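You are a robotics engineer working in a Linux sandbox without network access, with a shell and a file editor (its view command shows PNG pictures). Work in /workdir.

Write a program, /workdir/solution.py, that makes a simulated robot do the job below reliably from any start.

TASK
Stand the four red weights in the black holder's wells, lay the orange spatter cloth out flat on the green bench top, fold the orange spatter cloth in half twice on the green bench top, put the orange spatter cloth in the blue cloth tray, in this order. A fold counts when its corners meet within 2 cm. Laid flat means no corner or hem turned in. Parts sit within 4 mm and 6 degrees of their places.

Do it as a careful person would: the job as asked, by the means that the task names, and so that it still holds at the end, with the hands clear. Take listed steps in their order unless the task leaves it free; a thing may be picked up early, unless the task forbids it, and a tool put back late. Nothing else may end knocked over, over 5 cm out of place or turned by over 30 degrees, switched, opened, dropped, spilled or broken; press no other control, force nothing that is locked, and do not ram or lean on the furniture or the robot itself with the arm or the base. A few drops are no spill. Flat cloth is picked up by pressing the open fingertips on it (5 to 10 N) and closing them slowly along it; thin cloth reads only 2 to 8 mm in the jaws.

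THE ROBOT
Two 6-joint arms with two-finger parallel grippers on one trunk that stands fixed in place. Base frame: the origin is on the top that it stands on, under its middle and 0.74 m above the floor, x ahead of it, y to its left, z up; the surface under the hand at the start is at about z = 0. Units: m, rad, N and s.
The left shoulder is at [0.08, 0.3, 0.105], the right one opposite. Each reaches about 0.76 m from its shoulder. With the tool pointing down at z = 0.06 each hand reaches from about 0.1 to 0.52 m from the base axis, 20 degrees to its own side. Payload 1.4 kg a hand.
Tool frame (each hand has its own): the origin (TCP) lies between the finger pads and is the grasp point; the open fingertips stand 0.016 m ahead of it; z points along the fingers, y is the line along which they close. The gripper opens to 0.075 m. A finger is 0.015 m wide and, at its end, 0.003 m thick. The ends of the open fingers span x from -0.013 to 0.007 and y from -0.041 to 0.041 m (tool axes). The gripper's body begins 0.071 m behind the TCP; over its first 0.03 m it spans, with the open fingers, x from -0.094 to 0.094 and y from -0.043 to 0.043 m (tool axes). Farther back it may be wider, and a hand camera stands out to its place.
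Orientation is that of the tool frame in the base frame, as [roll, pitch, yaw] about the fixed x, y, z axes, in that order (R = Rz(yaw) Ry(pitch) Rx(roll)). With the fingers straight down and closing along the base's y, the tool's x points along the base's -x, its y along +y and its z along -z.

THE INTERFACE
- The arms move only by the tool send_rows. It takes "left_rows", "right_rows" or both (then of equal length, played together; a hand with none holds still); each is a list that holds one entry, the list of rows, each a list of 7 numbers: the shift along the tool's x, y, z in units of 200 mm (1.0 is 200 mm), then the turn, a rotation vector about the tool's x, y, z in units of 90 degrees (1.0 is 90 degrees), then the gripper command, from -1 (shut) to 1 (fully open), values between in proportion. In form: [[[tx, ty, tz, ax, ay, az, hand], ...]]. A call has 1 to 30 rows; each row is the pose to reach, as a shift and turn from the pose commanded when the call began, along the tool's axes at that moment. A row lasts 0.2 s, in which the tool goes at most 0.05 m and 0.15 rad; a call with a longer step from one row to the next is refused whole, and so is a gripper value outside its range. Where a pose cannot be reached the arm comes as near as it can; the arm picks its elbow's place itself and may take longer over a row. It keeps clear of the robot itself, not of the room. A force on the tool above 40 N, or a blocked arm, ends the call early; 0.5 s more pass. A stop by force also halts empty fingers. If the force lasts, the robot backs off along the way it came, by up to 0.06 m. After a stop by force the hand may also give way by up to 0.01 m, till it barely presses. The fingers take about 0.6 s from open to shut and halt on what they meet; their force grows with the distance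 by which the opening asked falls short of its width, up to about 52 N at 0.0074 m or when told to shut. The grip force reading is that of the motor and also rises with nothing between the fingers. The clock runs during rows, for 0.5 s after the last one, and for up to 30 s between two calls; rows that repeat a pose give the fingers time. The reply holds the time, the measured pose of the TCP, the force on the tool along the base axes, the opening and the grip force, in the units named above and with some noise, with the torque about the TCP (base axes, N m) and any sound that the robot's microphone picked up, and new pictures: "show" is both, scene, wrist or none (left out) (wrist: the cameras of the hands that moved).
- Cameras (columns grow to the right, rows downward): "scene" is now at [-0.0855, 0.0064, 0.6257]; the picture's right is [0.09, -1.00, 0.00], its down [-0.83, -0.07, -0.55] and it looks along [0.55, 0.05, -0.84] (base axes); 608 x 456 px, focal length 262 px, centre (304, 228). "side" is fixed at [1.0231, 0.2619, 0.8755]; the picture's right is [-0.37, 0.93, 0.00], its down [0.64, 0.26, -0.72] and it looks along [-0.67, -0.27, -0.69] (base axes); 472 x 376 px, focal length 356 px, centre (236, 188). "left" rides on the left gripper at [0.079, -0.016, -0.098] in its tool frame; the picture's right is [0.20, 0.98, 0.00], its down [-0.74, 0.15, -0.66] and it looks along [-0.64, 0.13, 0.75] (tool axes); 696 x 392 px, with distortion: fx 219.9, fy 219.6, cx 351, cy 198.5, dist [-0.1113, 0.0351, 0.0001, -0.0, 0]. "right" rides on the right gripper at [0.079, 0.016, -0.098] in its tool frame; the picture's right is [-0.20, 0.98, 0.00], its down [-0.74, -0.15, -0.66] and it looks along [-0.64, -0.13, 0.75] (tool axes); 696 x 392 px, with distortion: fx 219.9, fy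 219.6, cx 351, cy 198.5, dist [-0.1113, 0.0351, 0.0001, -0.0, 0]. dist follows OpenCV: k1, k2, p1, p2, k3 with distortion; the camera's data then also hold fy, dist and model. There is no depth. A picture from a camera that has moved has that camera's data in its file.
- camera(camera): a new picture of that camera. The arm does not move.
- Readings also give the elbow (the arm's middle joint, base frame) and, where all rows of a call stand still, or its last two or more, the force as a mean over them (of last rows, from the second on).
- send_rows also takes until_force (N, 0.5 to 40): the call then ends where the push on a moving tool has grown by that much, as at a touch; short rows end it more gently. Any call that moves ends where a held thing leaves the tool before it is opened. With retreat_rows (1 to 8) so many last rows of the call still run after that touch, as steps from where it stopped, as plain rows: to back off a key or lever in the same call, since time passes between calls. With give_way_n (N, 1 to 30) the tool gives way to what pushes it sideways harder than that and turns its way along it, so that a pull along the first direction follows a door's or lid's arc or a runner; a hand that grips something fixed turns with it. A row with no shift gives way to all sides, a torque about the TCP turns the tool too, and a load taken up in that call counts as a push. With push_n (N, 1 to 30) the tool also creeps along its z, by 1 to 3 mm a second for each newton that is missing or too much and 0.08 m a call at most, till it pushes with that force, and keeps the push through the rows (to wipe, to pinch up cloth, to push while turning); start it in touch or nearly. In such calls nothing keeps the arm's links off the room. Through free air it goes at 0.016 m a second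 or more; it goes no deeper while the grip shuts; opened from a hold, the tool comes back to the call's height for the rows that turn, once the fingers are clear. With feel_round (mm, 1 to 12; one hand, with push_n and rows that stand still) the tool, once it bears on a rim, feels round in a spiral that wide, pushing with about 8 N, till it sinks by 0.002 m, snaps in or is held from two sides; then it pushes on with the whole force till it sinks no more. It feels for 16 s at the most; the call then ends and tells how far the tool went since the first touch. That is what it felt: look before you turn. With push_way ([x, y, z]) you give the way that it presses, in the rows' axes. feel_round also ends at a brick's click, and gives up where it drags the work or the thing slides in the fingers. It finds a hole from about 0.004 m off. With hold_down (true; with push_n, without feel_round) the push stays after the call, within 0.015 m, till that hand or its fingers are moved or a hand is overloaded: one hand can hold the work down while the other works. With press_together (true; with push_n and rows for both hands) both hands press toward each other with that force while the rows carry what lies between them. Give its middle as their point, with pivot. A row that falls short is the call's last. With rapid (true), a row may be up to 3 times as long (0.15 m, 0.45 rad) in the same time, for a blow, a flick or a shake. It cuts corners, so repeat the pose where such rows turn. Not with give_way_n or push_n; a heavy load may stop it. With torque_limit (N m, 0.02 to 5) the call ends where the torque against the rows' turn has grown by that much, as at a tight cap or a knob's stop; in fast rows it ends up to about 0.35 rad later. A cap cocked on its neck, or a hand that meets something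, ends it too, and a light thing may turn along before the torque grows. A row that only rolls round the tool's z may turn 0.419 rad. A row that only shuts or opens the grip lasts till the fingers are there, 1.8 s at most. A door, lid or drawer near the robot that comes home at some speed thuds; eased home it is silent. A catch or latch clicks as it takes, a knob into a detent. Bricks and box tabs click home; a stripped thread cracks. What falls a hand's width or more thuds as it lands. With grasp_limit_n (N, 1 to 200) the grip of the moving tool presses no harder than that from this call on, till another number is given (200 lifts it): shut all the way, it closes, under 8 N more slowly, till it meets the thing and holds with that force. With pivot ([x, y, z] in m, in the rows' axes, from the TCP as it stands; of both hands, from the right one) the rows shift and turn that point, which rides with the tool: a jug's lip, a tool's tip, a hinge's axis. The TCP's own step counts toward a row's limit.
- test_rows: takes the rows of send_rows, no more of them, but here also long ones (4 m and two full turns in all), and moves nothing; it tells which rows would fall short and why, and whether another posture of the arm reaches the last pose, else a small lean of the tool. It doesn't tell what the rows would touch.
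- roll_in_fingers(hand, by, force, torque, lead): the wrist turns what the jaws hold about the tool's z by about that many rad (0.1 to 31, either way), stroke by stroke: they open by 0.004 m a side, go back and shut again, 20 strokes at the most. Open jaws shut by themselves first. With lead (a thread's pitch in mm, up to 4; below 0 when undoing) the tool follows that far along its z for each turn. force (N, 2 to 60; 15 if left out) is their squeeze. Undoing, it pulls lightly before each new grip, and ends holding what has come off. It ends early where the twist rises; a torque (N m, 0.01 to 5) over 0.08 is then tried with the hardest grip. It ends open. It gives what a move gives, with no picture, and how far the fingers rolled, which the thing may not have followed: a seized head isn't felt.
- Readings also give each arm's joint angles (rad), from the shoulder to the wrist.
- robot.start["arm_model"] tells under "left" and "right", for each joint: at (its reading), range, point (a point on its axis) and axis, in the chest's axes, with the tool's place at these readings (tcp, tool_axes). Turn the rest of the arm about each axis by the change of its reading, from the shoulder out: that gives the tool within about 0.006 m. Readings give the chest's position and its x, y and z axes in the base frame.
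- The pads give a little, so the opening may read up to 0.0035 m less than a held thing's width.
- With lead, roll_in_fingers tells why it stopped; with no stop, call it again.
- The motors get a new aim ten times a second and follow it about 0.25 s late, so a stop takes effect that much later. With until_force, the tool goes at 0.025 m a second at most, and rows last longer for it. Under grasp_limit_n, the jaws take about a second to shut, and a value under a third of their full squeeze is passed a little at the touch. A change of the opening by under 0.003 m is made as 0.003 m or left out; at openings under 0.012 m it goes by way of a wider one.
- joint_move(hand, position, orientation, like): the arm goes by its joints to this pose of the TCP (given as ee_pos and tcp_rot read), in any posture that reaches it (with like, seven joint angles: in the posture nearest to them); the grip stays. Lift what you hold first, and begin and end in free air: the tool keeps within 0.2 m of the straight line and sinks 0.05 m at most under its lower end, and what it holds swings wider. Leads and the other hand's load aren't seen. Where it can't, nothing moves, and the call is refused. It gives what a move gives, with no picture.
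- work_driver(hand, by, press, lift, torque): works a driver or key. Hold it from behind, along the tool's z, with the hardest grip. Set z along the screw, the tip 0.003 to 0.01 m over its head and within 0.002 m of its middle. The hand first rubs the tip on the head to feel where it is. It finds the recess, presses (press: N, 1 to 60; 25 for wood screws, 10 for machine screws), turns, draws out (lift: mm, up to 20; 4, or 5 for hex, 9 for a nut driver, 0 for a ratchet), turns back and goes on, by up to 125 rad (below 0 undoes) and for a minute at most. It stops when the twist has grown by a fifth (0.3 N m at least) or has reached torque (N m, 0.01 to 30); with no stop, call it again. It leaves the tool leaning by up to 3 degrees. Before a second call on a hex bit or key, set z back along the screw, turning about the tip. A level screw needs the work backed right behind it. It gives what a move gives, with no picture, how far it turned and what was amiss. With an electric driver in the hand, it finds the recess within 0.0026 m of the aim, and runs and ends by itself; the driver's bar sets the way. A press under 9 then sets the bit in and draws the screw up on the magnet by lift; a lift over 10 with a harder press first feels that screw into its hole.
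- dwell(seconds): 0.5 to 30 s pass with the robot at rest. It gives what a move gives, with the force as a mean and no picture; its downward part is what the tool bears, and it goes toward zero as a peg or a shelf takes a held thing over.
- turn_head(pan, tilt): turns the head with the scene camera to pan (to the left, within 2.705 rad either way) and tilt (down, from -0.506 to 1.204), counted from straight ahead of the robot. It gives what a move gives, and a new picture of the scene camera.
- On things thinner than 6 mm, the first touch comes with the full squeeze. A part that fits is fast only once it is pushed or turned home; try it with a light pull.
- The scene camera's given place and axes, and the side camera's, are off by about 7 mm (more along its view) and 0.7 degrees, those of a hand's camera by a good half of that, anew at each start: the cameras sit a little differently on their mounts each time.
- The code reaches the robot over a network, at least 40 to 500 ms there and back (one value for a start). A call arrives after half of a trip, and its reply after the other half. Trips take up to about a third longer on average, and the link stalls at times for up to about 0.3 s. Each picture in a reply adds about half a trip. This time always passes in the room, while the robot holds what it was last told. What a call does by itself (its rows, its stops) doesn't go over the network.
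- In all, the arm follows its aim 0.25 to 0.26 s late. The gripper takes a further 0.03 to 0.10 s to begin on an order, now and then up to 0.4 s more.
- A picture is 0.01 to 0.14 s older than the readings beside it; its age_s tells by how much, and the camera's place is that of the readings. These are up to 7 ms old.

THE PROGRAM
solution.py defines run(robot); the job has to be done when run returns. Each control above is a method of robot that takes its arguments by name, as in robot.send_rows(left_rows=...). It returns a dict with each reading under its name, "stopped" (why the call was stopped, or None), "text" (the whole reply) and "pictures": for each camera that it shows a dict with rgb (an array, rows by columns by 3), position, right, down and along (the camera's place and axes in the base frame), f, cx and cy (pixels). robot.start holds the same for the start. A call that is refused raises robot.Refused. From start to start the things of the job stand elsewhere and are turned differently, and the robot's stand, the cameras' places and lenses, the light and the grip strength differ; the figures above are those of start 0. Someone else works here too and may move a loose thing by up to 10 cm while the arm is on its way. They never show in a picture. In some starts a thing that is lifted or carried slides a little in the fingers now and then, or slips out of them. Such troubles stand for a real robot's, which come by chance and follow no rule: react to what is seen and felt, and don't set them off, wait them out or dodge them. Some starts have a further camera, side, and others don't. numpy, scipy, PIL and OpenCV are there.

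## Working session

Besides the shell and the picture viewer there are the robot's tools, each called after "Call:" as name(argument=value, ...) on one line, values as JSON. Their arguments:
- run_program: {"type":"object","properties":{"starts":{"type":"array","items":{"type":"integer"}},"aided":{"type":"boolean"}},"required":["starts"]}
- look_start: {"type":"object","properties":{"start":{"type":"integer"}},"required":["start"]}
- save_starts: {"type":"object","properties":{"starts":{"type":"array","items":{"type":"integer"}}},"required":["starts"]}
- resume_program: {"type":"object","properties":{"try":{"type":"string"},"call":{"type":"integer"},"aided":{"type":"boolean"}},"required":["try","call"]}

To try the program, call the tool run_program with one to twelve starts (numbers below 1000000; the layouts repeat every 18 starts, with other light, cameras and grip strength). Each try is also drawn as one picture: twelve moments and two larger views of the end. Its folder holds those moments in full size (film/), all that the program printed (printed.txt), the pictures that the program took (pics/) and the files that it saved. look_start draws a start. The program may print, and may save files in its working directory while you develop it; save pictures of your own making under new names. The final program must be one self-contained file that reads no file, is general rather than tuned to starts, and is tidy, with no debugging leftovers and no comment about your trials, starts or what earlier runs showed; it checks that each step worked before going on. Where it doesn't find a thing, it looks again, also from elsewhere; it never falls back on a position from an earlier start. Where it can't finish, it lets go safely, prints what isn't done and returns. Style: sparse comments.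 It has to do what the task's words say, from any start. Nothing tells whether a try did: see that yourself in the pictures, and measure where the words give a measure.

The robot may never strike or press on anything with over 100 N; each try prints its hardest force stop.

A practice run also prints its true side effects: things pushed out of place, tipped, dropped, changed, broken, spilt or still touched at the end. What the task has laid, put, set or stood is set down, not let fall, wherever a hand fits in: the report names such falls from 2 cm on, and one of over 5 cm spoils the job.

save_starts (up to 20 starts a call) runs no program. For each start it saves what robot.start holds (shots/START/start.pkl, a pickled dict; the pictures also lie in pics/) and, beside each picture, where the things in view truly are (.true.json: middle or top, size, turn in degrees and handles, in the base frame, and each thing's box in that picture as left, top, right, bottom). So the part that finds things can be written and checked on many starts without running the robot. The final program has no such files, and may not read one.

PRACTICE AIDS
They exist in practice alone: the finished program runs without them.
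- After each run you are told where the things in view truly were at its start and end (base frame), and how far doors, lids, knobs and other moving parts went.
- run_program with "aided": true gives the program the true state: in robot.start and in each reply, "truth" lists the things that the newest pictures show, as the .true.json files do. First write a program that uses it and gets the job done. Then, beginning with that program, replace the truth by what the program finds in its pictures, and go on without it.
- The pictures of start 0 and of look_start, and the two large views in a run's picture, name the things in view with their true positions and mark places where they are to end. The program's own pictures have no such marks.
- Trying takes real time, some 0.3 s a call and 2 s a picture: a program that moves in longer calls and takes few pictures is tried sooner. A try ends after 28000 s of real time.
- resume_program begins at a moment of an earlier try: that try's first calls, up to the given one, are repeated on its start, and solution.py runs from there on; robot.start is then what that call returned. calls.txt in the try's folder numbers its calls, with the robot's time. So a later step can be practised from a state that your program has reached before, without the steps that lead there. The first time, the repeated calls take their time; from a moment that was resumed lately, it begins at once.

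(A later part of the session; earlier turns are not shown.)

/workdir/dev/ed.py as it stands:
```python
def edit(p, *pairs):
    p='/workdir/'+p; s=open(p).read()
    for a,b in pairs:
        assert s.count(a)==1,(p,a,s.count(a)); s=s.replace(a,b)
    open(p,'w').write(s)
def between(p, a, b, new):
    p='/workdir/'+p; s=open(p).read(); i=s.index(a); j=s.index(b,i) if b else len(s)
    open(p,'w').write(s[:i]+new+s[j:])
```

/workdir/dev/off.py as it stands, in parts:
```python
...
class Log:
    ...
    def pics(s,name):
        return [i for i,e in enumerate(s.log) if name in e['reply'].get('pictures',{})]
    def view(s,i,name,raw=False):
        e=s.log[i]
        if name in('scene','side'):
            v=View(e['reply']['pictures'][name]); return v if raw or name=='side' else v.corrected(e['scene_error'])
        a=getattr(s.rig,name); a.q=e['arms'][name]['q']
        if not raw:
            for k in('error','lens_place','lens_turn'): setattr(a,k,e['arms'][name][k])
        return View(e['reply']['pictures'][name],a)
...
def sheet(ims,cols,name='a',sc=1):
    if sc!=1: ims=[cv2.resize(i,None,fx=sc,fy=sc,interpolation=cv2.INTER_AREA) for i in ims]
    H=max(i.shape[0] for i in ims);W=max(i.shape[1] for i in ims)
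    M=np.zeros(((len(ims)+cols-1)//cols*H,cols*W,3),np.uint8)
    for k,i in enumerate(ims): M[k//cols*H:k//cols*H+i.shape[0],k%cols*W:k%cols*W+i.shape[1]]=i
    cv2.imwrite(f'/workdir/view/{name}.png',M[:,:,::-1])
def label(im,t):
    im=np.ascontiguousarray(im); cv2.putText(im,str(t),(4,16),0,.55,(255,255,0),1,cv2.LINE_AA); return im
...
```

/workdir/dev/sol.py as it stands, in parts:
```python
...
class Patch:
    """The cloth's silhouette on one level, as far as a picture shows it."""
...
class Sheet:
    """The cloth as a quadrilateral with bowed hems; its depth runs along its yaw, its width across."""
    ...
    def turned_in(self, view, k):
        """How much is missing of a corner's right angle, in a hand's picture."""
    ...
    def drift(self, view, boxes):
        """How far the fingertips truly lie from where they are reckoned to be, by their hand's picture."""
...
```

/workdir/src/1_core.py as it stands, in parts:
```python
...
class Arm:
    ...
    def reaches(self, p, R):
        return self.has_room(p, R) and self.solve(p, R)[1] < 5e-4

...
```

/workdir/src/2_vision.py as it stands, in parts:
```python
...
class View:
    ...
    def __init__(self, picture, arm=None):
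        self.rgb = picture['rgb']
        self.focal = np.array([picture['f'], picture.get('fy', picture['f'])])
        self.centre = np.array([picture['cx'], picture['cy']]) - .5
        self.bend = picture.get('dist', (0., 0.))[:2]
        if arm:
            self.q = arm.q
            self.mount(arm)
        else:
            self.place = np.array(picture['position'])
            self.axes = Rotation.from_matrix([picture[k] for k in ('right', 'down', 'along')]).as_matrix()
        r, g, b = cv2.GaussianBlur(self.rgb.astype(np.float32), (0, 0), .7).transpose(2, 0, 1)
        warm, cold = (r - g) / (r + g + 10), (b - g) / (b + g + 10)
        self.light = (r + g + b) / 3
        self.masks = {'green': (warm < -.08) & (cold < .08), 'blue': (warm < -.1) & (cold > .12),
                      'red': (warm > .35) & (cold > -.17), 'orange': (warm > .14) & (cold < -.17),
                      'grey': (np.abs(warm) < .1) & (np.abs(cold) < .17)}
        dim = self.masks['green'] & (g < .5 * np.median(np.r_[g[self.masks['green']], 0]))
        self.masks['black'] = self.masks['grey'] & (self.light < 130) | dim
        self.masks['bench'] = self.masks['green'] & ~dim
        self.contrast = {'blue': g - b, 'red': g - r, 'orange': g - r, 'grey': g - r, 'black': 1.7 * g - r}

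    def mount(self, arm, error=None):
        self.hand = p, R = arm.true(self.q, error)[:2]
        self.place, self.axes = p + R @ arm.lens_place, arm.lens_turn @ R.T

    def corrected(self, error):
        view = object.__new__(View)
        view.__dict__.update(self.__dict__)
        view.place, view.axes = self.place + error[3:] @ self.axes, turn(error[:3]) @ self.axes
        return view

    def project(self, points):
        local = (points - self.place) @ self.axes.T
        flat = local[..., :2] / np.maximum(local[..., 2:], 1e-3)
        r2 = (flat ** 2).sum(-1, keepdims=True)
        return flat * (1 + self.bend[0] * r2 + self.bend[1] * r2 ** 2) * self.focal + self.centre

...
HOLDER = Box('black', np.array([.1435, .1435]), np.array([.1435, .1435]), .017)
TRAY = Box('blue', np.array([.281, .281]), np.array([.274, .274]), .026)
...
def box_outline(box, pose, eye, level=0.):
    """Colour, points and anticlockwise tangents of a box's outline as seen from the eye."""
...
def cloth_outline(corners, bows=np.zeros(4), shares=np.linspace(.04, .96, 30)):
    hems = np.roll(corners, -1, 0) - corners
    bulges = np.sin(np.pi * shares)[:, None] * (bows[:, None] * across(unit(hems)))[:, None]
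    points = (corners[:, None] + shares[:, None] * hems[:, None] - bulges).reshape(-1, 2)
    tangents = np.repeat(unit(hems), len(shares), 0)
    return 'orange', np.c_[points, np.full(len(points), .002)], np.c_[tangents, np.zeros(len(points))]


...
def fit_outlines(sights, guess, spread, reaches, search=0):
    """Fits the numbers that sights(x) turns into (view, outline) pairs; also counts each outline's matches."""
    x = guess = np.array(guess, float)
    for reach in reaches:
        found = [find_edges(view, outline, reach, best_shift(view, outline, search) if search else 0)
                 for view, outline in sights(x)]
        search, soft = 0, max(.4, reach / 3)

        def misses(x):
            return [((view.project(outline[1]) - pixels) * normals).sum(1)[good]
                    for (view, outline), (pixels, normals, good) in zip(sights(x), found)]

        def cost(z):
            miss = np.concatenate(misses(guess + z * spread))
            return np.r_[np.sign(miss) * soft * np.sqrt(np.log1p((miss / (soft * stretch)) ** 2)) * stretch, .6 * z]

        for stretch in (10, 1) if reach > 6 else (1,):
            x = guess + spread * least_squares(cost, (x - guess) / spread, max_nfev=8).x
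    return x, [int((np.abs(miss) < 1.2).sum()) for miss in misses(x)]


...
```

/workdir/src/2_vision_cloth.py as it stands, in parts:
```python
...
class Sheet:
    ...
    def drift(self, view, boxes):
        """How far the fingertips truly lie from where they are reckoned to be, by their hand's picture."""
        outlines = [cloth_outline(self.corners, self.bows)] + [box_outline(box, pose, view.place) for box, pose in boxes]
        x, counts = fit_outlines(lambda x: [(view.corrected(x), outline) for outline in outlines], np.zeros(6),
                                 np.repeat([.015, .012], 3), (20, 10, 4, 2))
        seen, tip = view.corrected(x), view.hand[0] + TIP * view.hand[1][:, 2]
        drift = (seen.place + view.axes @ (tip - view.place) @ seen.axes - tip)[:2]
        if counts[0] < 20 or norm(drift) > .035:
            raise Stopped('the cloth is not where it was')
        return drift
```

```bash
cd /workdir/dev && cat > t_dr.py <<'E'
from off import *
def go(d):
    L=Log(d); S=None
    for i,e in enumerate(L.log):
        P=e['reply'].get('pictures',{})
        if 'scene' in P and e['name']=='camera' and ('find' in e.get('tag','') or int(d.split('runs/')[1][:3])<31 or i==0):
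            v=L.view(i,'scene'); p=Patch(v); S=None
            if p.area>.02:
                s=Sheet(v,p)
                if s.flaw<.03: S=s; T=[t for t in e['reply'].get('truth',[]) if 'spatter' in t['name']]; n0=e['n']; cnt=0
        for a in('left','right'):
            if a in P and S is not None and cnt<2:
                cnt+=1
                v=L.view(i,a)
                if v.hand[0][2]>.12 : continue
                out='%s %d/%d %s d%s w%s flaw %.0f hand %s'%(d[-11:],n0,e['n'],a,(S.depths*1000).round(),(S.widths*1000).round(),1000*S.flaw,v.hand[0].round(3))
                for boxes in([],[(HOLDER,L.holder),(TRAY,L.tray)]):
                    try: out+=' drift %s'%(1000*S.drift(v,boxes)).round(1)
                    except Stopped: out+=' REJ'
                    out+=str(CNT[-1])
                if S.depths.min()>.35:
                    out+=' turned %s'%np.round([1000*S.turned_in(v,k) for k in((2,3) if a=='left' else(0,1))])
                print(out)
CNT=[]; _f=sol.fit_outlines
def f(*a,**k):
    r=_f(*a,**k); CNT.append(r[1]); return r
sol.fit_outlines=f
for d in sorted(sum((glob.glob('/workdir/runs/'+a) for a in sys.argv[1:]),[])): go(d)
E
python3 t_dr.py '02[6-9]*' '030*' '03[1245]*'
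```

```text
030_start16 209/210 left d[209. 212.] w[212. 202.] flaw 15 hand [0.368 0.038 0.052] drift [ -7.6 -14.6][47] drift [ -8.  -13.7][42, 0, 14]
030_start16 209/213 left d[209. 212.] w[212. 202.] flaw 15 hand [0.365 0.037 0.023] REJ[8] drift [-24.3  -2.7][29, 0, 1]
031_start11 158/159 right d[405. 418.] w[359. 292.] flaw 21 hand [ 0.484 -0.252  0.062] drift [-5.3  6.3][29] drift [-5.4  6.1][29, 21, 0] turned [inf  6.]
031_start16 134/135 left d[234. 230.] w[407. 414.] flaw 9 hand [0.384 0.196 0.064] drift [ -4.1 -11.4][41] drift [ -4.5 -11.5][41, 11, 5]
031_start16 134/135 right d[234. 230.] w[407. 414.] flaw 9 hand [ 0.38  -0.163  0.065] drift [-3.   2.9][27] drift [-4.9  3.6][27, 11, 17]
031_start16 154/155 left d[363. 382.] w[411. 403.] flaw 11 hand [0.2   0.192 0.067] drift [ -4.1 -11.1][22] drift [ -5.4 -12.4][22, 0, 14] turned [16.  6.]
031_start16 154/165 right d[363. 382.] w[411. 403.] flaw 11 hand [ 0.503 -0.018  0.06 ] REJ[1] REJ[1, 0, 0] turned [inf inf]
031_start16 203/204 right d[385. 376.] w[359. 340.] flaw 17 hand [ 0.543 -0.166  0.065] REJ[16] REJ[17, 15, 0] turned [inf  3.]
031_start16 203/213 left d[385. 376.] w[359. 340.] flaw 17 hand [0.362 0.043 0.062] REJ[3] REJ[3, 0, 0] turned [inf inf]
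/032_start0 126/128 left d[409. 409.] w[409. 402.] flaw 9 hand [0.374 0.166 0.064] drift [-6.1 -7.4][35] drift [-3.9 -5.5][23, 17, 14] turned [5. 3.]
/032_start0 126/128 right d[409. 409.] w[409. 402.] flaw 9 hand [ 0.368 -0.198  0.064] drift [6.3 5.9][32] drift [2.2 6.9][28, 0, 3] turned [6. 3.]
/032_start0 138/140 left d[409. 409.] w[409. 402.] flaw 9 hand [0.375 0.167 0.064] drift [-5.3 -7. ][34] drift [-3.6 -5.2][23, 17, 14] turned [4. 4.]
/032_start0 138/140 right d[409. 409.] w[409. 402.] flaw 9 hand [ 0.366 -0.198  0.064] drift [5.9 5.6][31] drift [4.8 6. ][31, 0, 5] turned [6. 4.]
/032_start0 150/152 left d[409. 409.] w[409. 402.] flaw 9 hand [0.375 0.167 0.065] drift [-5.1 -7.1][34] drift [-3.3 -5.3][23, 17, 14] turned [4. 4.]
/032_start0 150/152 right d[409. 409.] w[409. 402.] flaw 9 hand [ 0.367 -0.198  0.063] drift [5.8 6. ][32] drift [4.3 6.3][28, 0, 5] turned [6. 4.]
/032_start0 162/164 left d[409. 409.] w[409. 402.] flaw 9 hand [0.375 0.167 0.065] drift [-5.6 -7.3][36] drift [-3.7 -5.5][25, 17, 14] turned [4. 4.]
/032_start0 162/164 right d[409. 409.] w[409. 402.] flaw 9 hand [ 0.367 -0.197  0.065] drift [7.1 5.5][32] drift [5.7 6. ][29, 0, 6] turned [6. 4.]
/032_start0 174/176 left d[409. 409.] w[409. 402.] flaw 9 hand [0.374 0.166 0.064] drift [-5.8 -6.9][34] drift [-3.8 -5.2][23, 17, 14] turned [5. 4.]
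/032_start0 174/176 right d[409. 409.] w[409. 402.] flaw 9 hand [ 0.367 -0.198  0.064] drift [5.8 5.9][31] drift [4.  6.4][29, 0, 5] turned [6. 4.]
/032_start0 186/188 left d[409. 409.] w[409. 402.] flaw 9 hand [0.375 0.166 0.064] drift [-5.1 -7.2][36] drift [-3.6 -5.5][23, 17, 13] turned [3. 4.]
/032_start0 186/188 right d[409. 409.] w[409. 402.] flaw 9 hand [ 0.368 -0.198  0.064] drift [6.  5.8][30] drift [4.1 6.3][30, 0, 5] turned [6. 4.]
/032_start0 198/200 left d[409. 409.] w[409. 402.] flaw 9 hand [0.374 0.166 0.063] drift [-5.2 -7.4][35] drift [-3.2 -5.5][25, 18, 14] turned [4. 3.]
/032_start0 198/200 right d[409. 409.] w[409. 402.] flaw 9 hand [ 0.367 -0.198  0.063] drift [6.  6.2][30] drift [4.3 6.7][29, 0, 5] turned [6. 3.]
/032_start0 210/212 left d[409. 409.] w[409. 402.] flaw 9 hand [0.375 0.166 0.063] drift [-5.6 -7.4][34] drift [-3.4 -5.6][24, 17, 13] turned [4. 4.]
/032_start0 210/212 right d[409. 409.] w[409. 402.] flaw 9 hand [ 0.368 -0.198  0.063] drift [6.2 5.7][30] drift [5.2 6.2][29, 0, 5] turned [6. 3.]
/032_start1 216/217 left d[412. 414.] w[368. 337.] flaw 16 hand [0.567 0.095 0.063] REJ[12] REJ[11, 0, 3] turned [13. inf]
/032_start1 216/217 right d[412. 414.] w[368. 337.] flaw 16 hand [ 0.509 -0.206  0.063] drift [-2.   4.2][27] drift [-2.9  2.9][24, 17, 0] turned [inf  5.]
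/032_start1 238/239 left d[416. 418.] w[386. 342.] flaw 14 hand [0.574 0.139 0.063] REJ[9] REJ[9, 0, 0] turned [ 8. inf]
/032_start1 238/239 right d[416. 418.] w[386. 342.] flaw 14 hand [ 0.549 -0.191  0.061] drift [-4.2  4.5][21] drift [-8.5 10.6][21, 1, 0] turned [inf  3.]
/032_start1 259/261 left d[411. 412.] w[411. 409.] flaw 11 hand [0.37  0.177 0.064] drift [-4.7 -2.1][40] drift [-3.2 -1.9][42, 0, 8] turned [13.  3.]
/032_start1 259/261 right d[411. 412.] w[411. 409.] flaw 11 hand [ 0.37  -0.191  0.063] drift [-0.8  4.7][38] drift [-5.3  4.9][35, 1, 17] turned [13.  2.]
/032_start1 274/275 left d[209. 212.] w[419. 416.] flaw 10 hand [ 0.334 -0.02   0.084] drift [-2.2  0.8][56] drift [-4.3  1. ][54, 16, 22]
/032_start1 274/277 right d[209. 212.] w[419. 416.] flaw 10 hand [ 0.251 -0.018  0.052] REJ[19] drift [-22.9 -21.8][20, 10, 13]
/032_start1 285/286 left d[209. 212.] w[420. 416.] flaw 10 hand [ 0.334 -0.019  0.081] drift [-2.3  2. ][53] drift [-4.1  1.7][50, 14, 22]
/032_start1 285/288 right d[209. 212.] w[420. 416.] flaw 10 hand [ 0.248 -0.019  0.053] drift [-12.4  28.5][20] drift [-23.  -21.1][22, 11, 13]
/032_start1 296/297 left d[209. 212.] w[420. 416.] flaw 10 hand [ 0.333 -0.021  0.083] drift [-2.2  2.3][54] drift [-4.1  1.9][52, 16, 22]
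/032_start1 296/299 right d[209. 212.] w[420. 416.] flaw 10 hand [ 0.249 -0.014  0.057] REJ[17] drift [-20.9 -15.7][22, 8, 19]
/032_start1 309/310 left d[209. 212.] w[419. 416.] flaw 10 hand [ 0.335 -0.019  0.082] drift [-2.6  2.4][54] drift [-4.6  1. ][54, 14, 21]
/032_start1 309/312 right d[209. 212.] w[419. 416.] flaw 10 hand [ 0.248 -0.017  0.056] REJ[18] drift [-22.2 -17.6][24, 8, 21]
032_start17 246/248 left d[408. 412.] w[406. 405.] flaw 12 hand [0.367 0.16  0.063] drift [-5.6 -5.5][31] drift [-5.2 -5.2][31, 0, 12] turned [0. 4.]
032_start17 246/248 right d[408. 412.] w[406. 405.] flaw 12 hand [ 0.376 -0.203  0.062] drift [-4.2  3.9][43] drift [-10.7   4.3][42, 8, 0] turned [ 2. 10.]
032_start17 258/260 left d[408. 412.] w[406. 405.] flaw 11 hand [0.367 0.162 0.064] drift [-5.  -5.9][32] drift [-5.4 -5.8][32, 0, 11] turned [0. 5.]
032_start17 258/260 right d[408. 412.] w[406. 405.] flaw 11 hand [ 0.377 -0.203  0.065] drift [-5.4  4.2][47] drift [-10.    4.6][44, 7, 0] turned [1. 9.]
/032_start2 245/247 left d[406. 424.] w[382. 309.] flaw 21 hand [ 0.176 -0.134  0.063] REJ[17] REJ[11, 49, 0] turned [inf inf]
/032_start2 257/258 left d[403. 422.] w[379. 317.] flaw 21 hand [0.205 0.113 0.065] drift [ -8.5 -15.5][39] drift [ -6.9 -17.4][27, 18, 0] turned [6. 7.]
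/032_start2 257/267 right d[403. 422.] w[379. 317.] flaw 21 hand [0.397 0.068 0.06 ] REJ[2] REJ[2, 0, 29] turned [inf inf]
/032_start2 370/371 left d[418. 399.] w[363. 361.] flaw 26 hand [0.567 0.147 0.064] REJ[13] REJ[12, 0, 15] turned [20. inf]
/032_start2 370/371 right d[418. 399.] w[363. 361.] flaw 26 hand [ 0.545 -0.167  0.061] REJ[16] REJ[18, 9, 0] turned [inf  7.]
/032_start2 391/392 left d[414. 406.] w[367. 361.] flaw 26 hand [0.582 0.15  0.058] REJ[16] REJ[15, 0, 6] turned [ 1. inf]
/032_start2 391/392 right d[414. 406.] w[367. 361.] flaw 26 hand [ 0.544 -0.167  0.062] REJ[19] REJ[19, 1, 0] turned [inf  6.]
/032_start3 130/132 left d[412. 410.] w[374. 391.] flaw 13 hand [0.514 0.159 0.061] drift [-6.2 -6. ][26] drift [-6.4 -5.3][25, 0, 2] turned [ 3. 18.]
/032_start3 130/132 right d[412. 410.] w[374. 391.] flaw 13 hand [ 0.517 -0.169  0.059] drift [-11.   11.5][20] REJ[18, 13, 0] turned [inf  1.]
/032_start3 199/200 left d[414. 405.] w[374. 392.] flaw 17 hand [0.515 0.162 0.07 ] drift [-7.1 -2.3][20] drift [-5.3 -2. ][20, 0, 47] turned [ 6. inf]
/032_start3 199/200 right d[414. 405.] w[374. 392.] flaw 17 hand [ 0.503 -0.162  0.061] drift [-8.6  9.9][24] drift [-5.3  6.4][23, 9, 0] turned [inf  1.]
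/032_start4 109/111 left d[413. 414.] w[411. 405.] flaw 11 hand [0.368 0.126 0.064] drift [ 1.2 -0.7][37] drift [-1.4 -1. ][36, 4, 3] turned [9. 2.]
/032_start4 109/111 right d[413. 414.] w[411. 405.] flaw 11 hand [ 0.358 -0.242  0.064] drift [1.9 3. ][30] drift [-9.3  3.3][25, 9, 0] turned [1. 8.]
/032_start4 121/123 left d[413. 414.] w[411. 405.] flaw 11 hand [0.367 0.124 0.064] drift [-10.3  -5.1][33] drift [-12.1  -4. ][33, 6, 1] turned [8. 2.]
/032_start4 121/123 right d[413. 414.] w[411. 405.] flaw 11 hand [ 0.356 -0.243  0.064] drift [1.7 3.1][30] drift [-6.6  4.4][23, 12, 0] turned [0. 8.]
/032_start4 133/135 left d[413. 414.] w[411. 405.] flaw 11 hand [0.368 0.125 0.064] drift [-0.  -1.3][37] drift [-0.2 -1.4][38, 6, 2] turned [9. 2.]
/032_start4 133/135 right d[413. 414.] w[411. 405.] flaw 11 hand [ 0.358 -0.242  0.064] drift [2.  3.3][31] drift [-9.1  3.3][25, 10, 0] turned [ 0. 10.]
/032_start4 145/147 left d[413. 414.] w[411. 405.] flaw 11 hand [0.368 0.124 0.064] drift [ 2.  -1.3][38] drift [ 0.6 -1.5][38, 5, 2] turned [8. 2.]
/032_start4 145/147 right d[413. 414.] w[411. 405.] flaw 11 hand [ 0.357 -0.242  0.064] drift [2.8 3.4][29] drift [-6.   4.8][24, 11, 0] turned [3. 8.]
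/032_start4 159/160 left d[222. 220.] w[416. 418.] flaw 9 hand [ 0.34  -0.069  0.08 ] REJ[9] REJ[6, 12, 26]
/032_start4 168/169 left d[222. 220.] w[416. 418.] flaw 8 hand [ 0.341 -0.069  0.081] REJ[11] REJ[6, 12, 27]
/032_start4 177/178 left d[222. 220.] w[416. 418.] flaw 8 hand [ 0.34  -0.068  0.082] REJ[8] REJ[7, 12, 27]
/032_start4 186/187 left d[222. 220.] w[416. 418.] flaw 8 hand [ 0.341 -0.069  0.084] REJ[13] REJ[7, 12, 27]
/032_start4 195/196 left d[222. 220.] w[416. 418.] flaw 9 hand [ 0.34  -0.068  0.082] REJ[11] REJ[6, 12, 27]
/032_start5 181/182 left d[414. 416.] w[394. 323.] flaw 20 hand [0.574 0.067 0.063] REJ[8] REJ[8, 0, 0] turned [ 0. inf]
/032_start5 181/182 right d[414. 416.] w[394. 323.] flaw 20 hand [ 0.524 -0.255  0.065] drift [-6.   8.3][24] drift [-6.6  7.2][24, 15, 0] turned [inf  4.]
/032_start5 199/201 left d[412. 416.] w[391. 324.] flaw 22 hand [ 0.145 -0.184  0.059] REJ[11] REJ[12, 28, 15] turned [inf inf]
/032_start5 214/215 left d[409. 416.] w[391. 328.] flaw 22 hand [0.575 0.059 0.062] REJ[8] REJ[8, 0, 0] turned [ 4. inf]
/032_start5 214/215 right d[409. 416.] w[391. 328.] flaw 22 hand [ 0.51  -0.254  0.061] drift [-6.3 10.5][24] drift [-5.9  7.4][24, 11, 0] turned [inf  7.]
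/032_start6 203/204 left d[405. 415.] w[394. 408.] flaw 16 hand [0.538 0.366 0.06 ] drift [-1.3 -9. ][24] drift [-2.1 -9.6][25, 0, 36] turned [ 4. inf]
/032_start6 203/204 right d[405. 415.] w[394. 408.] flaw 16 hand [0.561 0.014 0.058] REJ[5] REJ[5, 0, 0] turned [inf  6.]
/032_start6 213/214 left d[400. 415.] w[400. 408.] flaw 13 hand [0.172 0.348 0.111] drift [-4.8 -2.6][34] drift [-0.9 -5.4][31, 8, 42] turned [inf  8.]
/032_start6 213/214 right d[400. 415.] w[400. 408.] flaw 13 hand [0.208 0.002 0.117] drift [-10.6   4.9][35] drift [-7.6  5.2][32, 56, 46] turned [12. 10.]
/032_start6 222/223 left d[400. 415.] w[400. 408.] flaw 13 hand [0.544 0.363 0.061] drift [-0.7 -9.5][24] drift [ -2.3 -10.4][23, 0, 29] turned [ 5. inf]
/032_start6 222/223 right d[400. 415.] w[400. 408.] flaw 13 hand [0.559 0.01  0.058] REJ[5] REJ[5, 0, 0] turned [inf  0.]
/032_start6 244/246 left d[408. 416.] w[404. 411.] flaw 8 hand [0.35  0.367 0.064] drift [  1.1 -10. ][40] drift [ -5.8 -10.5][37, 0, 19] turned [8. 9.]
/032_start6 244/246 right d[408. 416.] w[404. 411.] flaw 8 hand [0.379 0.001 0.061] drift [-4.   4.7][29] drift [-9.4  4.8][29, 20, 23] turned [17.  6.]
/032_start6 256/258 left d[408. 416.] w[404. 411.] flaw 8 hand [0.35  0.369 0.064] drift [ 1.6 -9.9][37] drift [ -6.2 -10.6][38, 0, 20] turned [8. 9.]
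/032_start6 256/258 right d[408. 416.] w[404. 411.] flaw 8 hand [0.381 0.002 0.063] drift [-2.7  5.3][35] drift [-9.7  5.1][30, 16, 21] turned [14.  6.]
/032_start6 268/270 left d[408. 416.] w[404. 411.] flaw 8 hand [0.351 0.368 0.062] drift [ 3.5 -9.9][36] drift [ -4.8 -10.4][38, 0, 19] turned [ 8. 10.]
/032_start6 268/270 right d[408. 416.] w[404. 411.] flaw 8 hand [ 0.379 -0.     0.061] drift [-1.7  4.7][32] drift [-9.  5.][30, 19, 22] turned [14.  5.]
/032_start6 280/282 left d[409. 416.] w[404. 410.] flaw 8 hand [0.35  0.367 0.064] drift [  2.  -10.1][38] drift [ -6.  -10.8][41, 0, 19] turned [8. 9.]
/032_start6 280/282 right d[409. 416.] w[404. 410.] flaw 8 hand [ 0.38  -0.     0.061] drift [-4.4  4.5][32] drift [-9.3  4.8][31, 20, 22] turned [17.  5.]
/032_start7 122/123 left d[415. 412.] w[412. 415.] flaw 24 hand [0.557 0.183 0.065] REJ[16] REJ[11, 0, 12] turned [ 1. inf]
/032_start7 122/123 right d[415. 412.] w[412. 415.] flaw 24 hand [ 0.568 -0.178  0.066] drift [-9.3  1.9][21] drift [-11.5   3.4][21, 7, 0] turned [inf  1.]
/032_start7 287/288 left d[398. 414.] w[406. 407.] flaw 15 hand [0.57  0.155 0.06 ] REJ[18] REJ[15, 0, 20] turned [20. inf]
/032_start7 287/288 right d[398. 414.] w[406. 407.] flaw 15 hand [ 0.533 -0.199  0.056] drift [-9.1  4.6][27] drift [-8.   2.1][26, 22, 0] turned [inf  0.]
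/032_start7 307/308 left d[406. 414.] w[409. 406.] flaw 23 hand [0.567 0.175 0.066] REJ[16] REJ[14, 0, 20] turned [ 6. inf]
/032_start7 307/308 right d[406. 414.] w[409. 406.] flaw 23 hand [ 0.555 -0.187  0.066] drift [-8.3  3.6][24] drift [-9.1  4.2][23, 5, 0] turned [inf  1.]
/032_start7 322/323 left d[389. 409.] w[392. 413.] flaw 14 hand [0.222 0.216 0.061] drift [-8.  -7.2][26] drift [-10.9  -6. ][23, 14, 31] turned [inf  5.]
/032_start7 322/323 right d[389. 409.] w[392. 413.] flaw 14 hand [ 0.197 -0.151  0.065] drift [-25.5   0.2][26] drift [-6.3  2.4][21, 61, 41] turned [ 9. inf]
/032_start8 234/235 left d[409. 408.] w[408. 405.] flaw 15 hand [0.559 0.174 0.064] REJ[10] REJ[9, 0, 21] turned [ 4. inf]
/032_start8 234/235 right d[409. 408.] w[408. 405.] flaw 15 hand [ 0.548 -0.169  0.067] drift [-6.3  4.3][23] drift [-6.5  3.7][23, 24, 0] turned [inf  0.]
/032_start8 388/389 left d[406. 409.] w[393. 407.] flaw 13 hand [0.205 0.198 0.065] REJ[8] REJ[5, 26, 28] turned [inf  3.]
/032_start8 388/389 right d[406. 409.] w[393. 407.] flaw 13 hand [ 0.181 -0.167  0.066] REJ[7] REJ[8, 67, 16] turned [ 1. inf]
/032_start9 106/107 left d[413. 407.] w[368. 414.] flaw 27 hand [0.563 0.151 0.059] drift [-9.9 -4.5][21] drift [-9.4 -4.8][21, 0, 31] turned [ 6. inf]
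/032_start9 106/107 right d[413. 407.] w[368. 414.] flaw 27 hand [ 0.546 -0.142  0.062] drift [-15.5  18.1][20] REJ[15, 2, 0] turned [inf  0.]
/032_start9 127/128 left d[415. 412.] w[350. 372.] flaw 8 hand [0.554 0.157 0.067] drift [-7.3 -6.7][26] drift [-7.5 -8.8][23, 0, 38] turned [ 6. inf]
/032_start9 127/128 right d[415. 412.] w[350. 372.] flaw 8 hand [ 0.561 -0.142  0.055] REJ[16] REJ[16, 0, 0] turned [inf  0.]
/032_start9 147/148 left d[414. 413.] w[350. 380.] flaw 6 hand [0.551 0.166 0.063] drift [-5.9 -6.4][23] drift [-6.4 -8.2][25, 0, 42] turned [ 8. inf]
/032_start9 147/148 right d[414. 413.] w[350. 380.] flaw 6 hand [ 0.56  -0.133  0.062] REJ[13] REJ[13, 0, 0] turned [inf  1.]
/032_start9 168/169 left d[417. 411.] w[350. 377.] flaw 7 hand [0.564 0.155 0.062] drift [-4.6 -6.7][23] drift [-4.3 -8.6][23, 0, 25] turned [ 6. inf]
/032_start9 168/177 right d[417. 411.] w[350. 377.] flaw 7 hand [ 0.244 -0.022  0.064] REJ[6] REJ[1, 12, 28] turned [inf inf]
/032_start9 219/221 left d[414. 408.] w[407. 405.] flaw 7 hand [0.358 0.189 0.065] drift [ 4.4 -9.6][47] drift [ 4.4 -9.6][47, 0, 0] turned [5. 5.]
/032_start9 219/221 right d[414. 408.] w[407. 405.] flaw 7 hand [ 0.369 -0.176  0.063] drift [0.1 4.7][29] drift [-2.3  3.5][23, 8, 0] turned [2. 6.]
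/034_start4 146/149 left d[413. 414.] w[411. 405.] flaw 11 hand [0.372 0.127 0.064] drift [ 0.4 -2. ][35] drift [-0.1 -1.5][39, 5, 2] turned [9. 2.]
/034_start4 146/149 right d[413. 414.] w[411. 405.] flaw 11 hand [ 0.36  -0.243  0.064] drift [1.9 3.3][28] drift [-8.4  3.3][25, 10, 0] turned [1. 7.]
/035_start4 146/149 left d[413. 414.] w[411. 405.] flaw 11 hand [0.372 0.127 0.064] drift [ 1.4 -1.9][36] drift [-1.5 -1.9][37, 5, 2] turned [9. 4.]
/035_start4 146/149 right d[413. 414.] w[411. 405.] flaw 11 hand [ 0.36  -0.243  0.064] drift [2.8 3. ][28] drift [2.5 2.9][30, 10, 0] turned [ 0. 10.]
```

```bash
cd /workdir/dev && cat > t_dr2.py <<'E'
from off import *
X=[]; _f=sol.fit_outlines
def f(*a,**k):
    r=_f(*a,**k); X.append(r); return r
sol.fit_outlines=f
ims=[]
for x in sys.argv[1:]:
    d,n0,n,a=x.split(':'); L=Log('/workdir/runs/'+d); I={e['n']:i for i,e in enumerate(L.log)}
    v=L.view(I[int(n0)],'scene'); S=Sheet(v,Patch(v)); h=L.view(I[int(n)],a); boxes=[(HOLDER,L.holder),(TRAY,L.tray)]
    try: dr=(1000*S.drift(h,boxes)).round(1)
    except Stopped: dr='REJ'
    outs=[cloth_outline(S.corners,S.bows)]+[box_outline(b,p,h.place) for b,p in boxes]
    im=np.clip(h.rgb*(120/np.median(h.rgb[...,1])),0,255).astype(np.uint8)
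    for w,c in((h,(255,255,255)),(h.corrected(X[-1][0]),(0,0,255))):
        for o in outs:
            for u in w.project(o[1]):
                if np.abs(u).max()<2000: cv2.circle(im,tuple(np.round(u).astype(int)),1,c,-1)
    ims.append(label(im[::-1,::-1],'%s %s %s'%(x[4:],dr,X[-1][1]))); print(x,np.degrees(X[-1][0][:3]).round(1),(1000*X[-1][0][3:]).round(1))
sheet(ims,2)
E
python3 t_dr2.py 032_start4:159:160:left 032_start1:274:275:left 032_start1:274:277:right 032_start4:145:147:right
```

```text
032_start4:159:160:left [-0.1  0.1  0.5] [-2.9 -7.1 -6.4]
032_start1:274:275:left [-0.   0.8 -0. ] [ 3.8 -2.5 -3. ]
032_start1:274:277:right [-1.3 -1.3  0.6] [-27.5   5.  -20.2]
032_start4:145:147:right [1.1 0.7 0.2] [ 8.8 -1.9  3.8]
```

View /workdir/view/a.png

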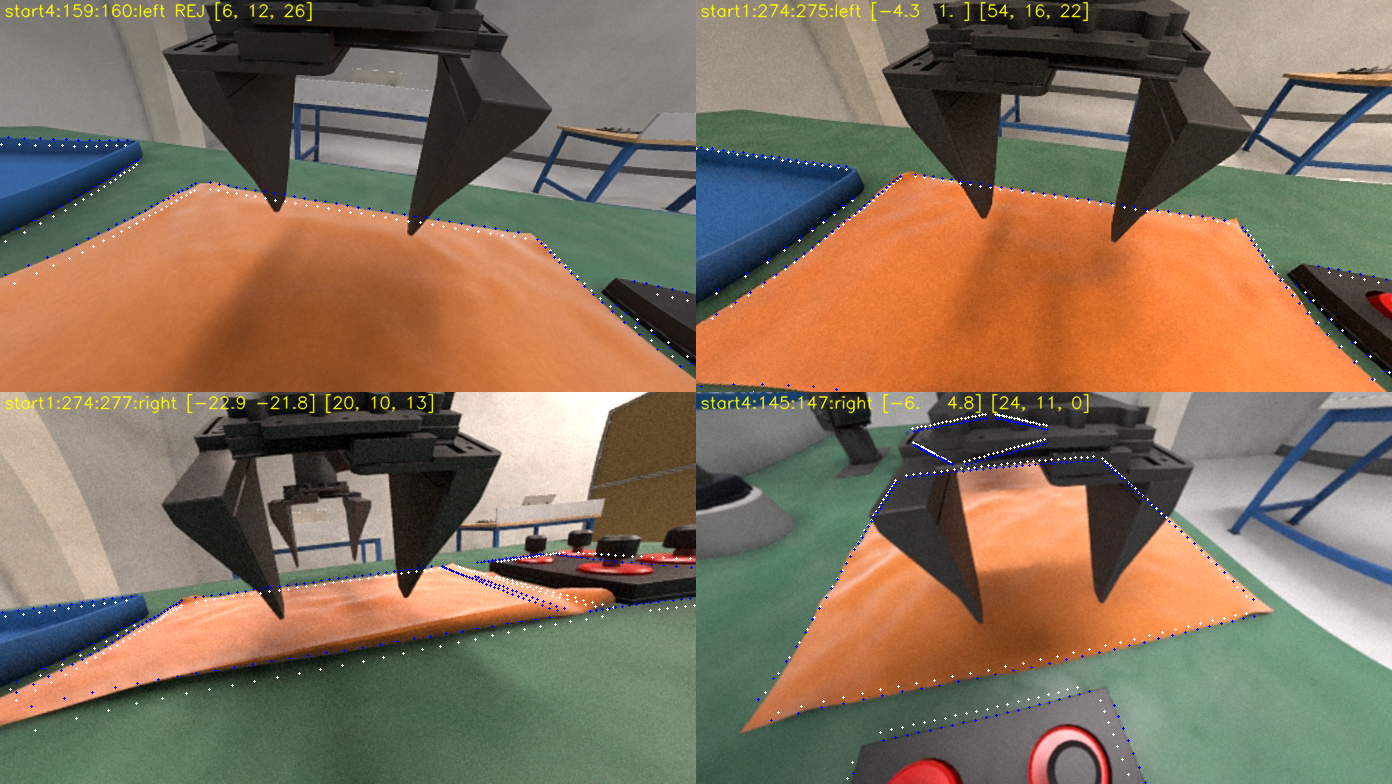

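```bash
cd /workdir/dev && cat > t_m.py <<'E'
from off import *
ims=[]
for x in sys.argv[1:]:
    d,n,a=x.split(':'); L=Log('/workdir/runs/'+d); I={e['n']:i for i,e in enumerate(L.log)}
    h=L.view(I[int(n)],a); im=h.rgb.copy()
    cs=cv2.findContours(h.masks['orange'].astype(np.uint8),cv2.RETR_LIST,cv2.CHAIN_APPROX_NONE)[0]
    cv2.drawContours(im,cs,-1,(0,0,255),1); ims.append(label(im[::-1,::-1],x))
    r,g,b=cv2.GaussianBlur(h.rgb.astype(np.float32),(0,0),.7).transpose(2,0,1); w=(r-g)/(r+g+10); c=(b-g)/(b+g+10)
    m=cv2.erode((w>.08).astype(np.uint8),np.ones((7,7)))>0; m&=w<.35
    print(x,np.percentile(w[m],[1,5,50,95]).round(2),np.percentile(c[m],[5,50,95,99]).round(2))
sheet(ims,2)
E
python3 t_m.py 032_start4:160:left 032_start1:277:right 032_start8:389:left 032_start7:123:left
```

```text
032_start4:160:left [0.13 0.19 0.24 0.29] [-0.34 -0.23 -0.15 -0.1 ]
032_start1:277:right [0.1  0.11 0.19 0.28] [-0.28 -0.14 -0.1  -0.03]
032_start8:389:left [0.1  0.11 0.18 0.24] [-0.31 -0.15 -0.07 -0.06]
032_start7:123:left [0.09 0.12 0.27 0.28] [-0.35 -0.32 -0.08 -0.05]
```

View /workdir/view/a.png

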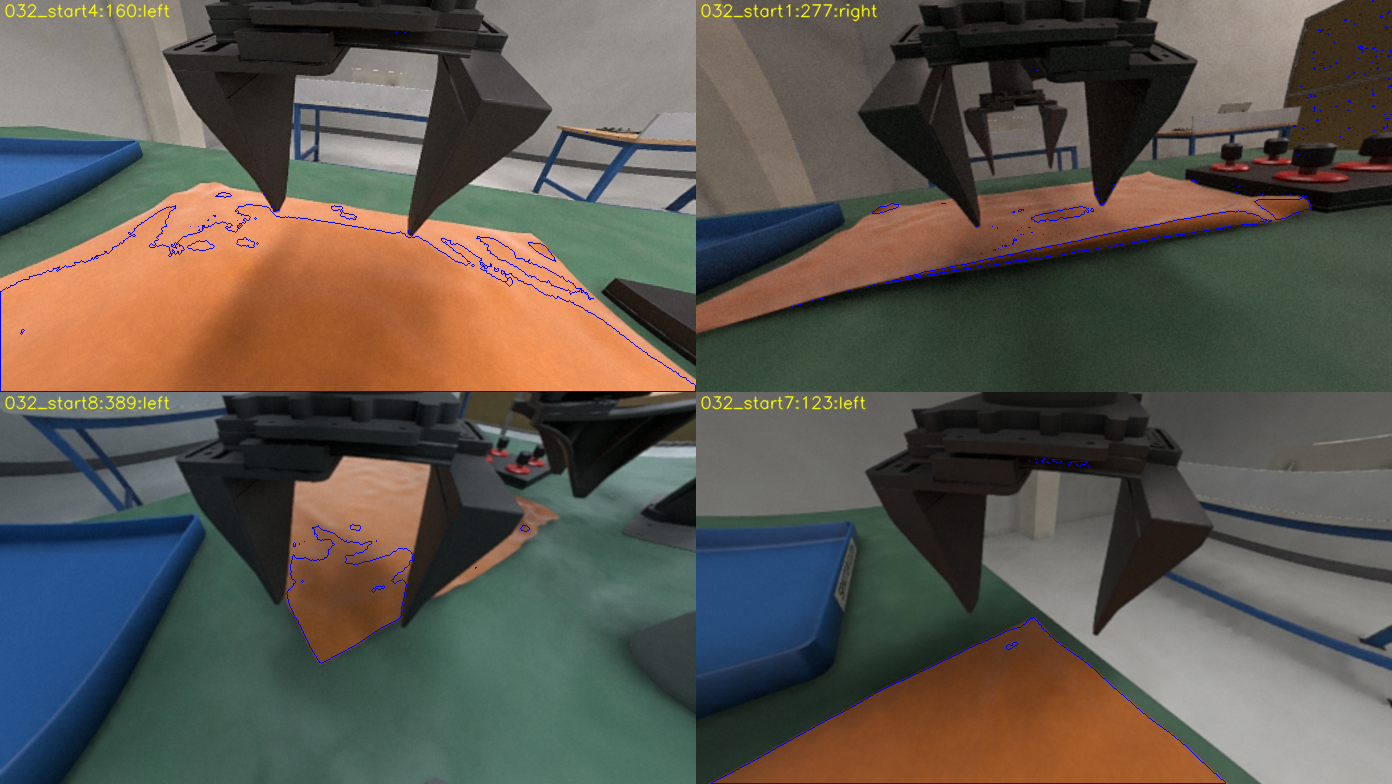

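```bash
cd /workdir/dev && cat > t_m2.py <<'E'
from off import *
for d in sorted(glob.glob('/workdir/runs/032_start*')):
    L=Log(d); out=d[-8:]
    for cam in('scene','left','right'):
        G=[];F=[];O=[]
        for i in L.pics(cam)[::3]:
            h=L.view(i,cam); r,g,b=cv2.GaussianBlur(h.rgb.astype(np.float32),(0,0),.7).transpose(2,0,1); w=(r-g)/(r+g+10); c=(b-g)/(b+g+10)
            m=h.masks['bench']
            if m.sum()<2000: continue
            G.append([np.median(w[m]),np.median(c[m]),np.median(g[m])])
            gm=np.median(g[m]); m=(np.abs(w)<.09)&(np.abs(c)<.12)&(r>1.3*gm)&(r<240); m=cv2.erode(m.astype(np.uint8),np.ones((5,5)))>0
            if m.sum()>2000: F.append([np.median(w[m]),np.percentile(w[m],98),np.median(c[m])])
        out+=' | %s bench %s grey %s'%(cam[0],np.median(G,0).round(2),np.median(F,0).round(2) if F else '')
    print(out)
E
python3 t_m2.py
```

```text
2_start0 | s bench [ -0.12  -0.07 114.67] grey [0.01 0.01 0.  ] | l bench [ -0.15  -0.09 128.92] grey [ 0.    0.01 -0.  ] | r bench [ -0.14  -0.07 130.68] grey [0.01 0.01 0.  ]
2_start1 | s bench [-0.13 -0.09 78.12] grey [ 0.    0.02 -0.02] | l bench [-0.12 -0.13 64.17] grey [ 0.04  0.05 -0.04] | r bench [-0.11 -0.11 87.48] grey [ 0.04  0.06 -0.03]
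_start11 | s bench [-0.12 -0.08 99.28] grey [ 0.01  0.03 -0.01] | l bench [-0.13 -0.12 94.61] grey [ 0.04  0.05 -0.04] | r bench [ -0.11  -0.1  101.7 ] grey [ 0.03  0.05 -0.03]
_start17 | s bench [-0.11 -0.15 77.01] grey [ 0.03  0.05 -0.07] | l bench [-0.14 -0.11 82.27] grey [ 0.01  0.02 -0.03] | r bench [-0.12 -0.12 92.3 ] grey [ 0.03  0.04 -0.04]
2_start2 | s bench [-0.12 -0.09 86.89] grey [ 0.01  0.02 -0.01] | l bench [-0.15 -0.1  90.45] grey [-0.    0.01 -0.01] | r bench [ -0.1   -0.12 108.75] grey [ 0.04  0.05 -0.04]
2_start3 | s bench [-0.13 -0.08 92.87] grey [-0.    0.   -0.01] | l bench [-0.13 -0.12 73.75] grey [ 0.03  0.04 -0.04] | r bench [-0.12 -0.09 77.56] grey [ 0.02  0.03 -0.02]
2_start4 | s bench [ -0.12  -0.07 114.73] grey [0.01 0.02 0.  ] | l bench [ -0.14  -0.09 115.3 ] grey [ 0.01  0.02 -0.01] | r bench [ -0.13  -0.08 100.9 ] grey [ 0.01  0.02 -0.  ]
2_start5 | s bench [ -0.11  -0.09 106.4 ] grey [ 0.03  0.04 -0.02] | l bench [-0.13 -0.1  93.67] grey [ 0.02  0.02 -0.02] | r bench [ -0.12  -0.1  108.82] grey [ 0.02  0.03 -0.03]
2_start6 | s bench [-0.14 -0.11 79.74] grey [ 0.    0.02 -0.03] | l bench [-0.15 -0.1  69.38] grey [-0.    0.01 -0.02] | r bench [-0.14 -0.12 86.55] grey [ 0.01  0.02 -0.04]
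2_start7 | s bench [ -0.13  -0.08 101.32] grey [ 0.    0.02 -0.01] | l bench [-0.16 -0.1  73.03] grey [ 0.    0.02 -0.02] | r bench [-0.12 -0.1  74.94] grey [ 0.03  0.04 -0.03]
2_start8 | s bench [ -0.15  -0.06 106.53] grey [-0.01 -0.01  0.01] | l bench [ -0.19  -0.06 103.45] grey [-0.04 -0.03  0.02] | r bench [-0.15 -0.08 96.38] grey [-0.    0.01 -0.  ]
2_start9 | s bench [-0.11 -0.12 86.54] grey [ 0.03  0.05 -0.04] | l bench [-0.15 -0.11 75.28] grey [ 0.01  0.02 -0.02] | r bench [-0.12 -0.11 97.14] grey [ 0.02  0.04 -0.03]
```

```bash
cd /workdir/dev && cat > /tmp/p2.py <<'E'
from ed import *
between('src/2_vision.py', "        r, g, b = cv2.GaussianBlur(self.rgb", "    def mount(self", '''        self.classify()

    def classify(self):
        """Colours are balanced on the bench's green; at a glancing angle the cloth looks pale."""
        r, g, b = cv2.GaussianBlur(self.rgb.astype(np.float32), (0, 0), .7).transpose(2, 0, 1)
        warm, cold, level = (r - g) / (r + g + 10), (b - g) / (b + g + 10), 90.
        bench = (warm < -.07) & (cold < .03) & (g > 30)
        if bench.sum() > 3000:
            warm, cold, level = warm - np.median(warm[bench]) - .13, cold - np.median(cold[bench]) - .095, np.median(g[bench])
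        green, red = (warm < -.08) & (cold < .08), (warm > .35) & (cold > -.17)
        pale = (warm > .08) & (cold < -.4 * warm) & (r > 1.3 * level) & (cv2.dilate(red.astype(np.uint8), np.ones((9, 9))) == 0)
        grey, dim = (np.abs(warm) < .1) & (np.abs(cold) < .17), green & (g < .5 * level)
        self.masks = {'green': green, 'bench': green & ~dim, 'blue': (warm < -.1) & (cold > .12), 'red': red, 'grey': grey,
                      'orange': (warm > .14) & (cold < -.17) | pale, 'black': grey & (r + g + b < 390) | dim}
        self.contrast = {'blue': g - b, 'red': g - r, 'orange': g - r, 'grey': g - r, 'black': 1.7 * g - r}

''')
edit('src/2_vision.py', ("(np.abs(miss) < 1.2).sum()", "(np.abs(miss) < max(1.2, .4 * reaches[-1])).sum()"))
edit('src/2_vision_cloth.py', ("(20, 10, 4, 2))", "(20, 10, 6))"))
E
PYTHONPATH=. python3 /tmp/p2.py; ./build.sh; grep -n "\.light" ../src/*.py; python3 t_m.py 032_start4:160:left 032_start1:277:right 032_start8:389:left 032_start7:123:left >/dev/null; cp ../view/a.png ../view/b.png; python3 t_dr2.py 032_start4:159:160:left 032_start1:274:275:left 032_start0:126:128:right 032_start4:145:147:right
```

```text
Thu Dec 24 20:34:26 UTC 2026
032_start4:159:160:left [-0.1  0.4  0.4] [-0.2 -6.1 -6. ]
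032_start1:274:275:left [-0.1  0.9 -0. ] [ 4.  -2.2 -2.7]
032_start0:126:128:right [0.7 1.1 0.5] [10.4 -1.7  6.8]
032_start4:145:147:right [0.8 0.3 0. ] [ 7.8 -1.3  4.7]
```

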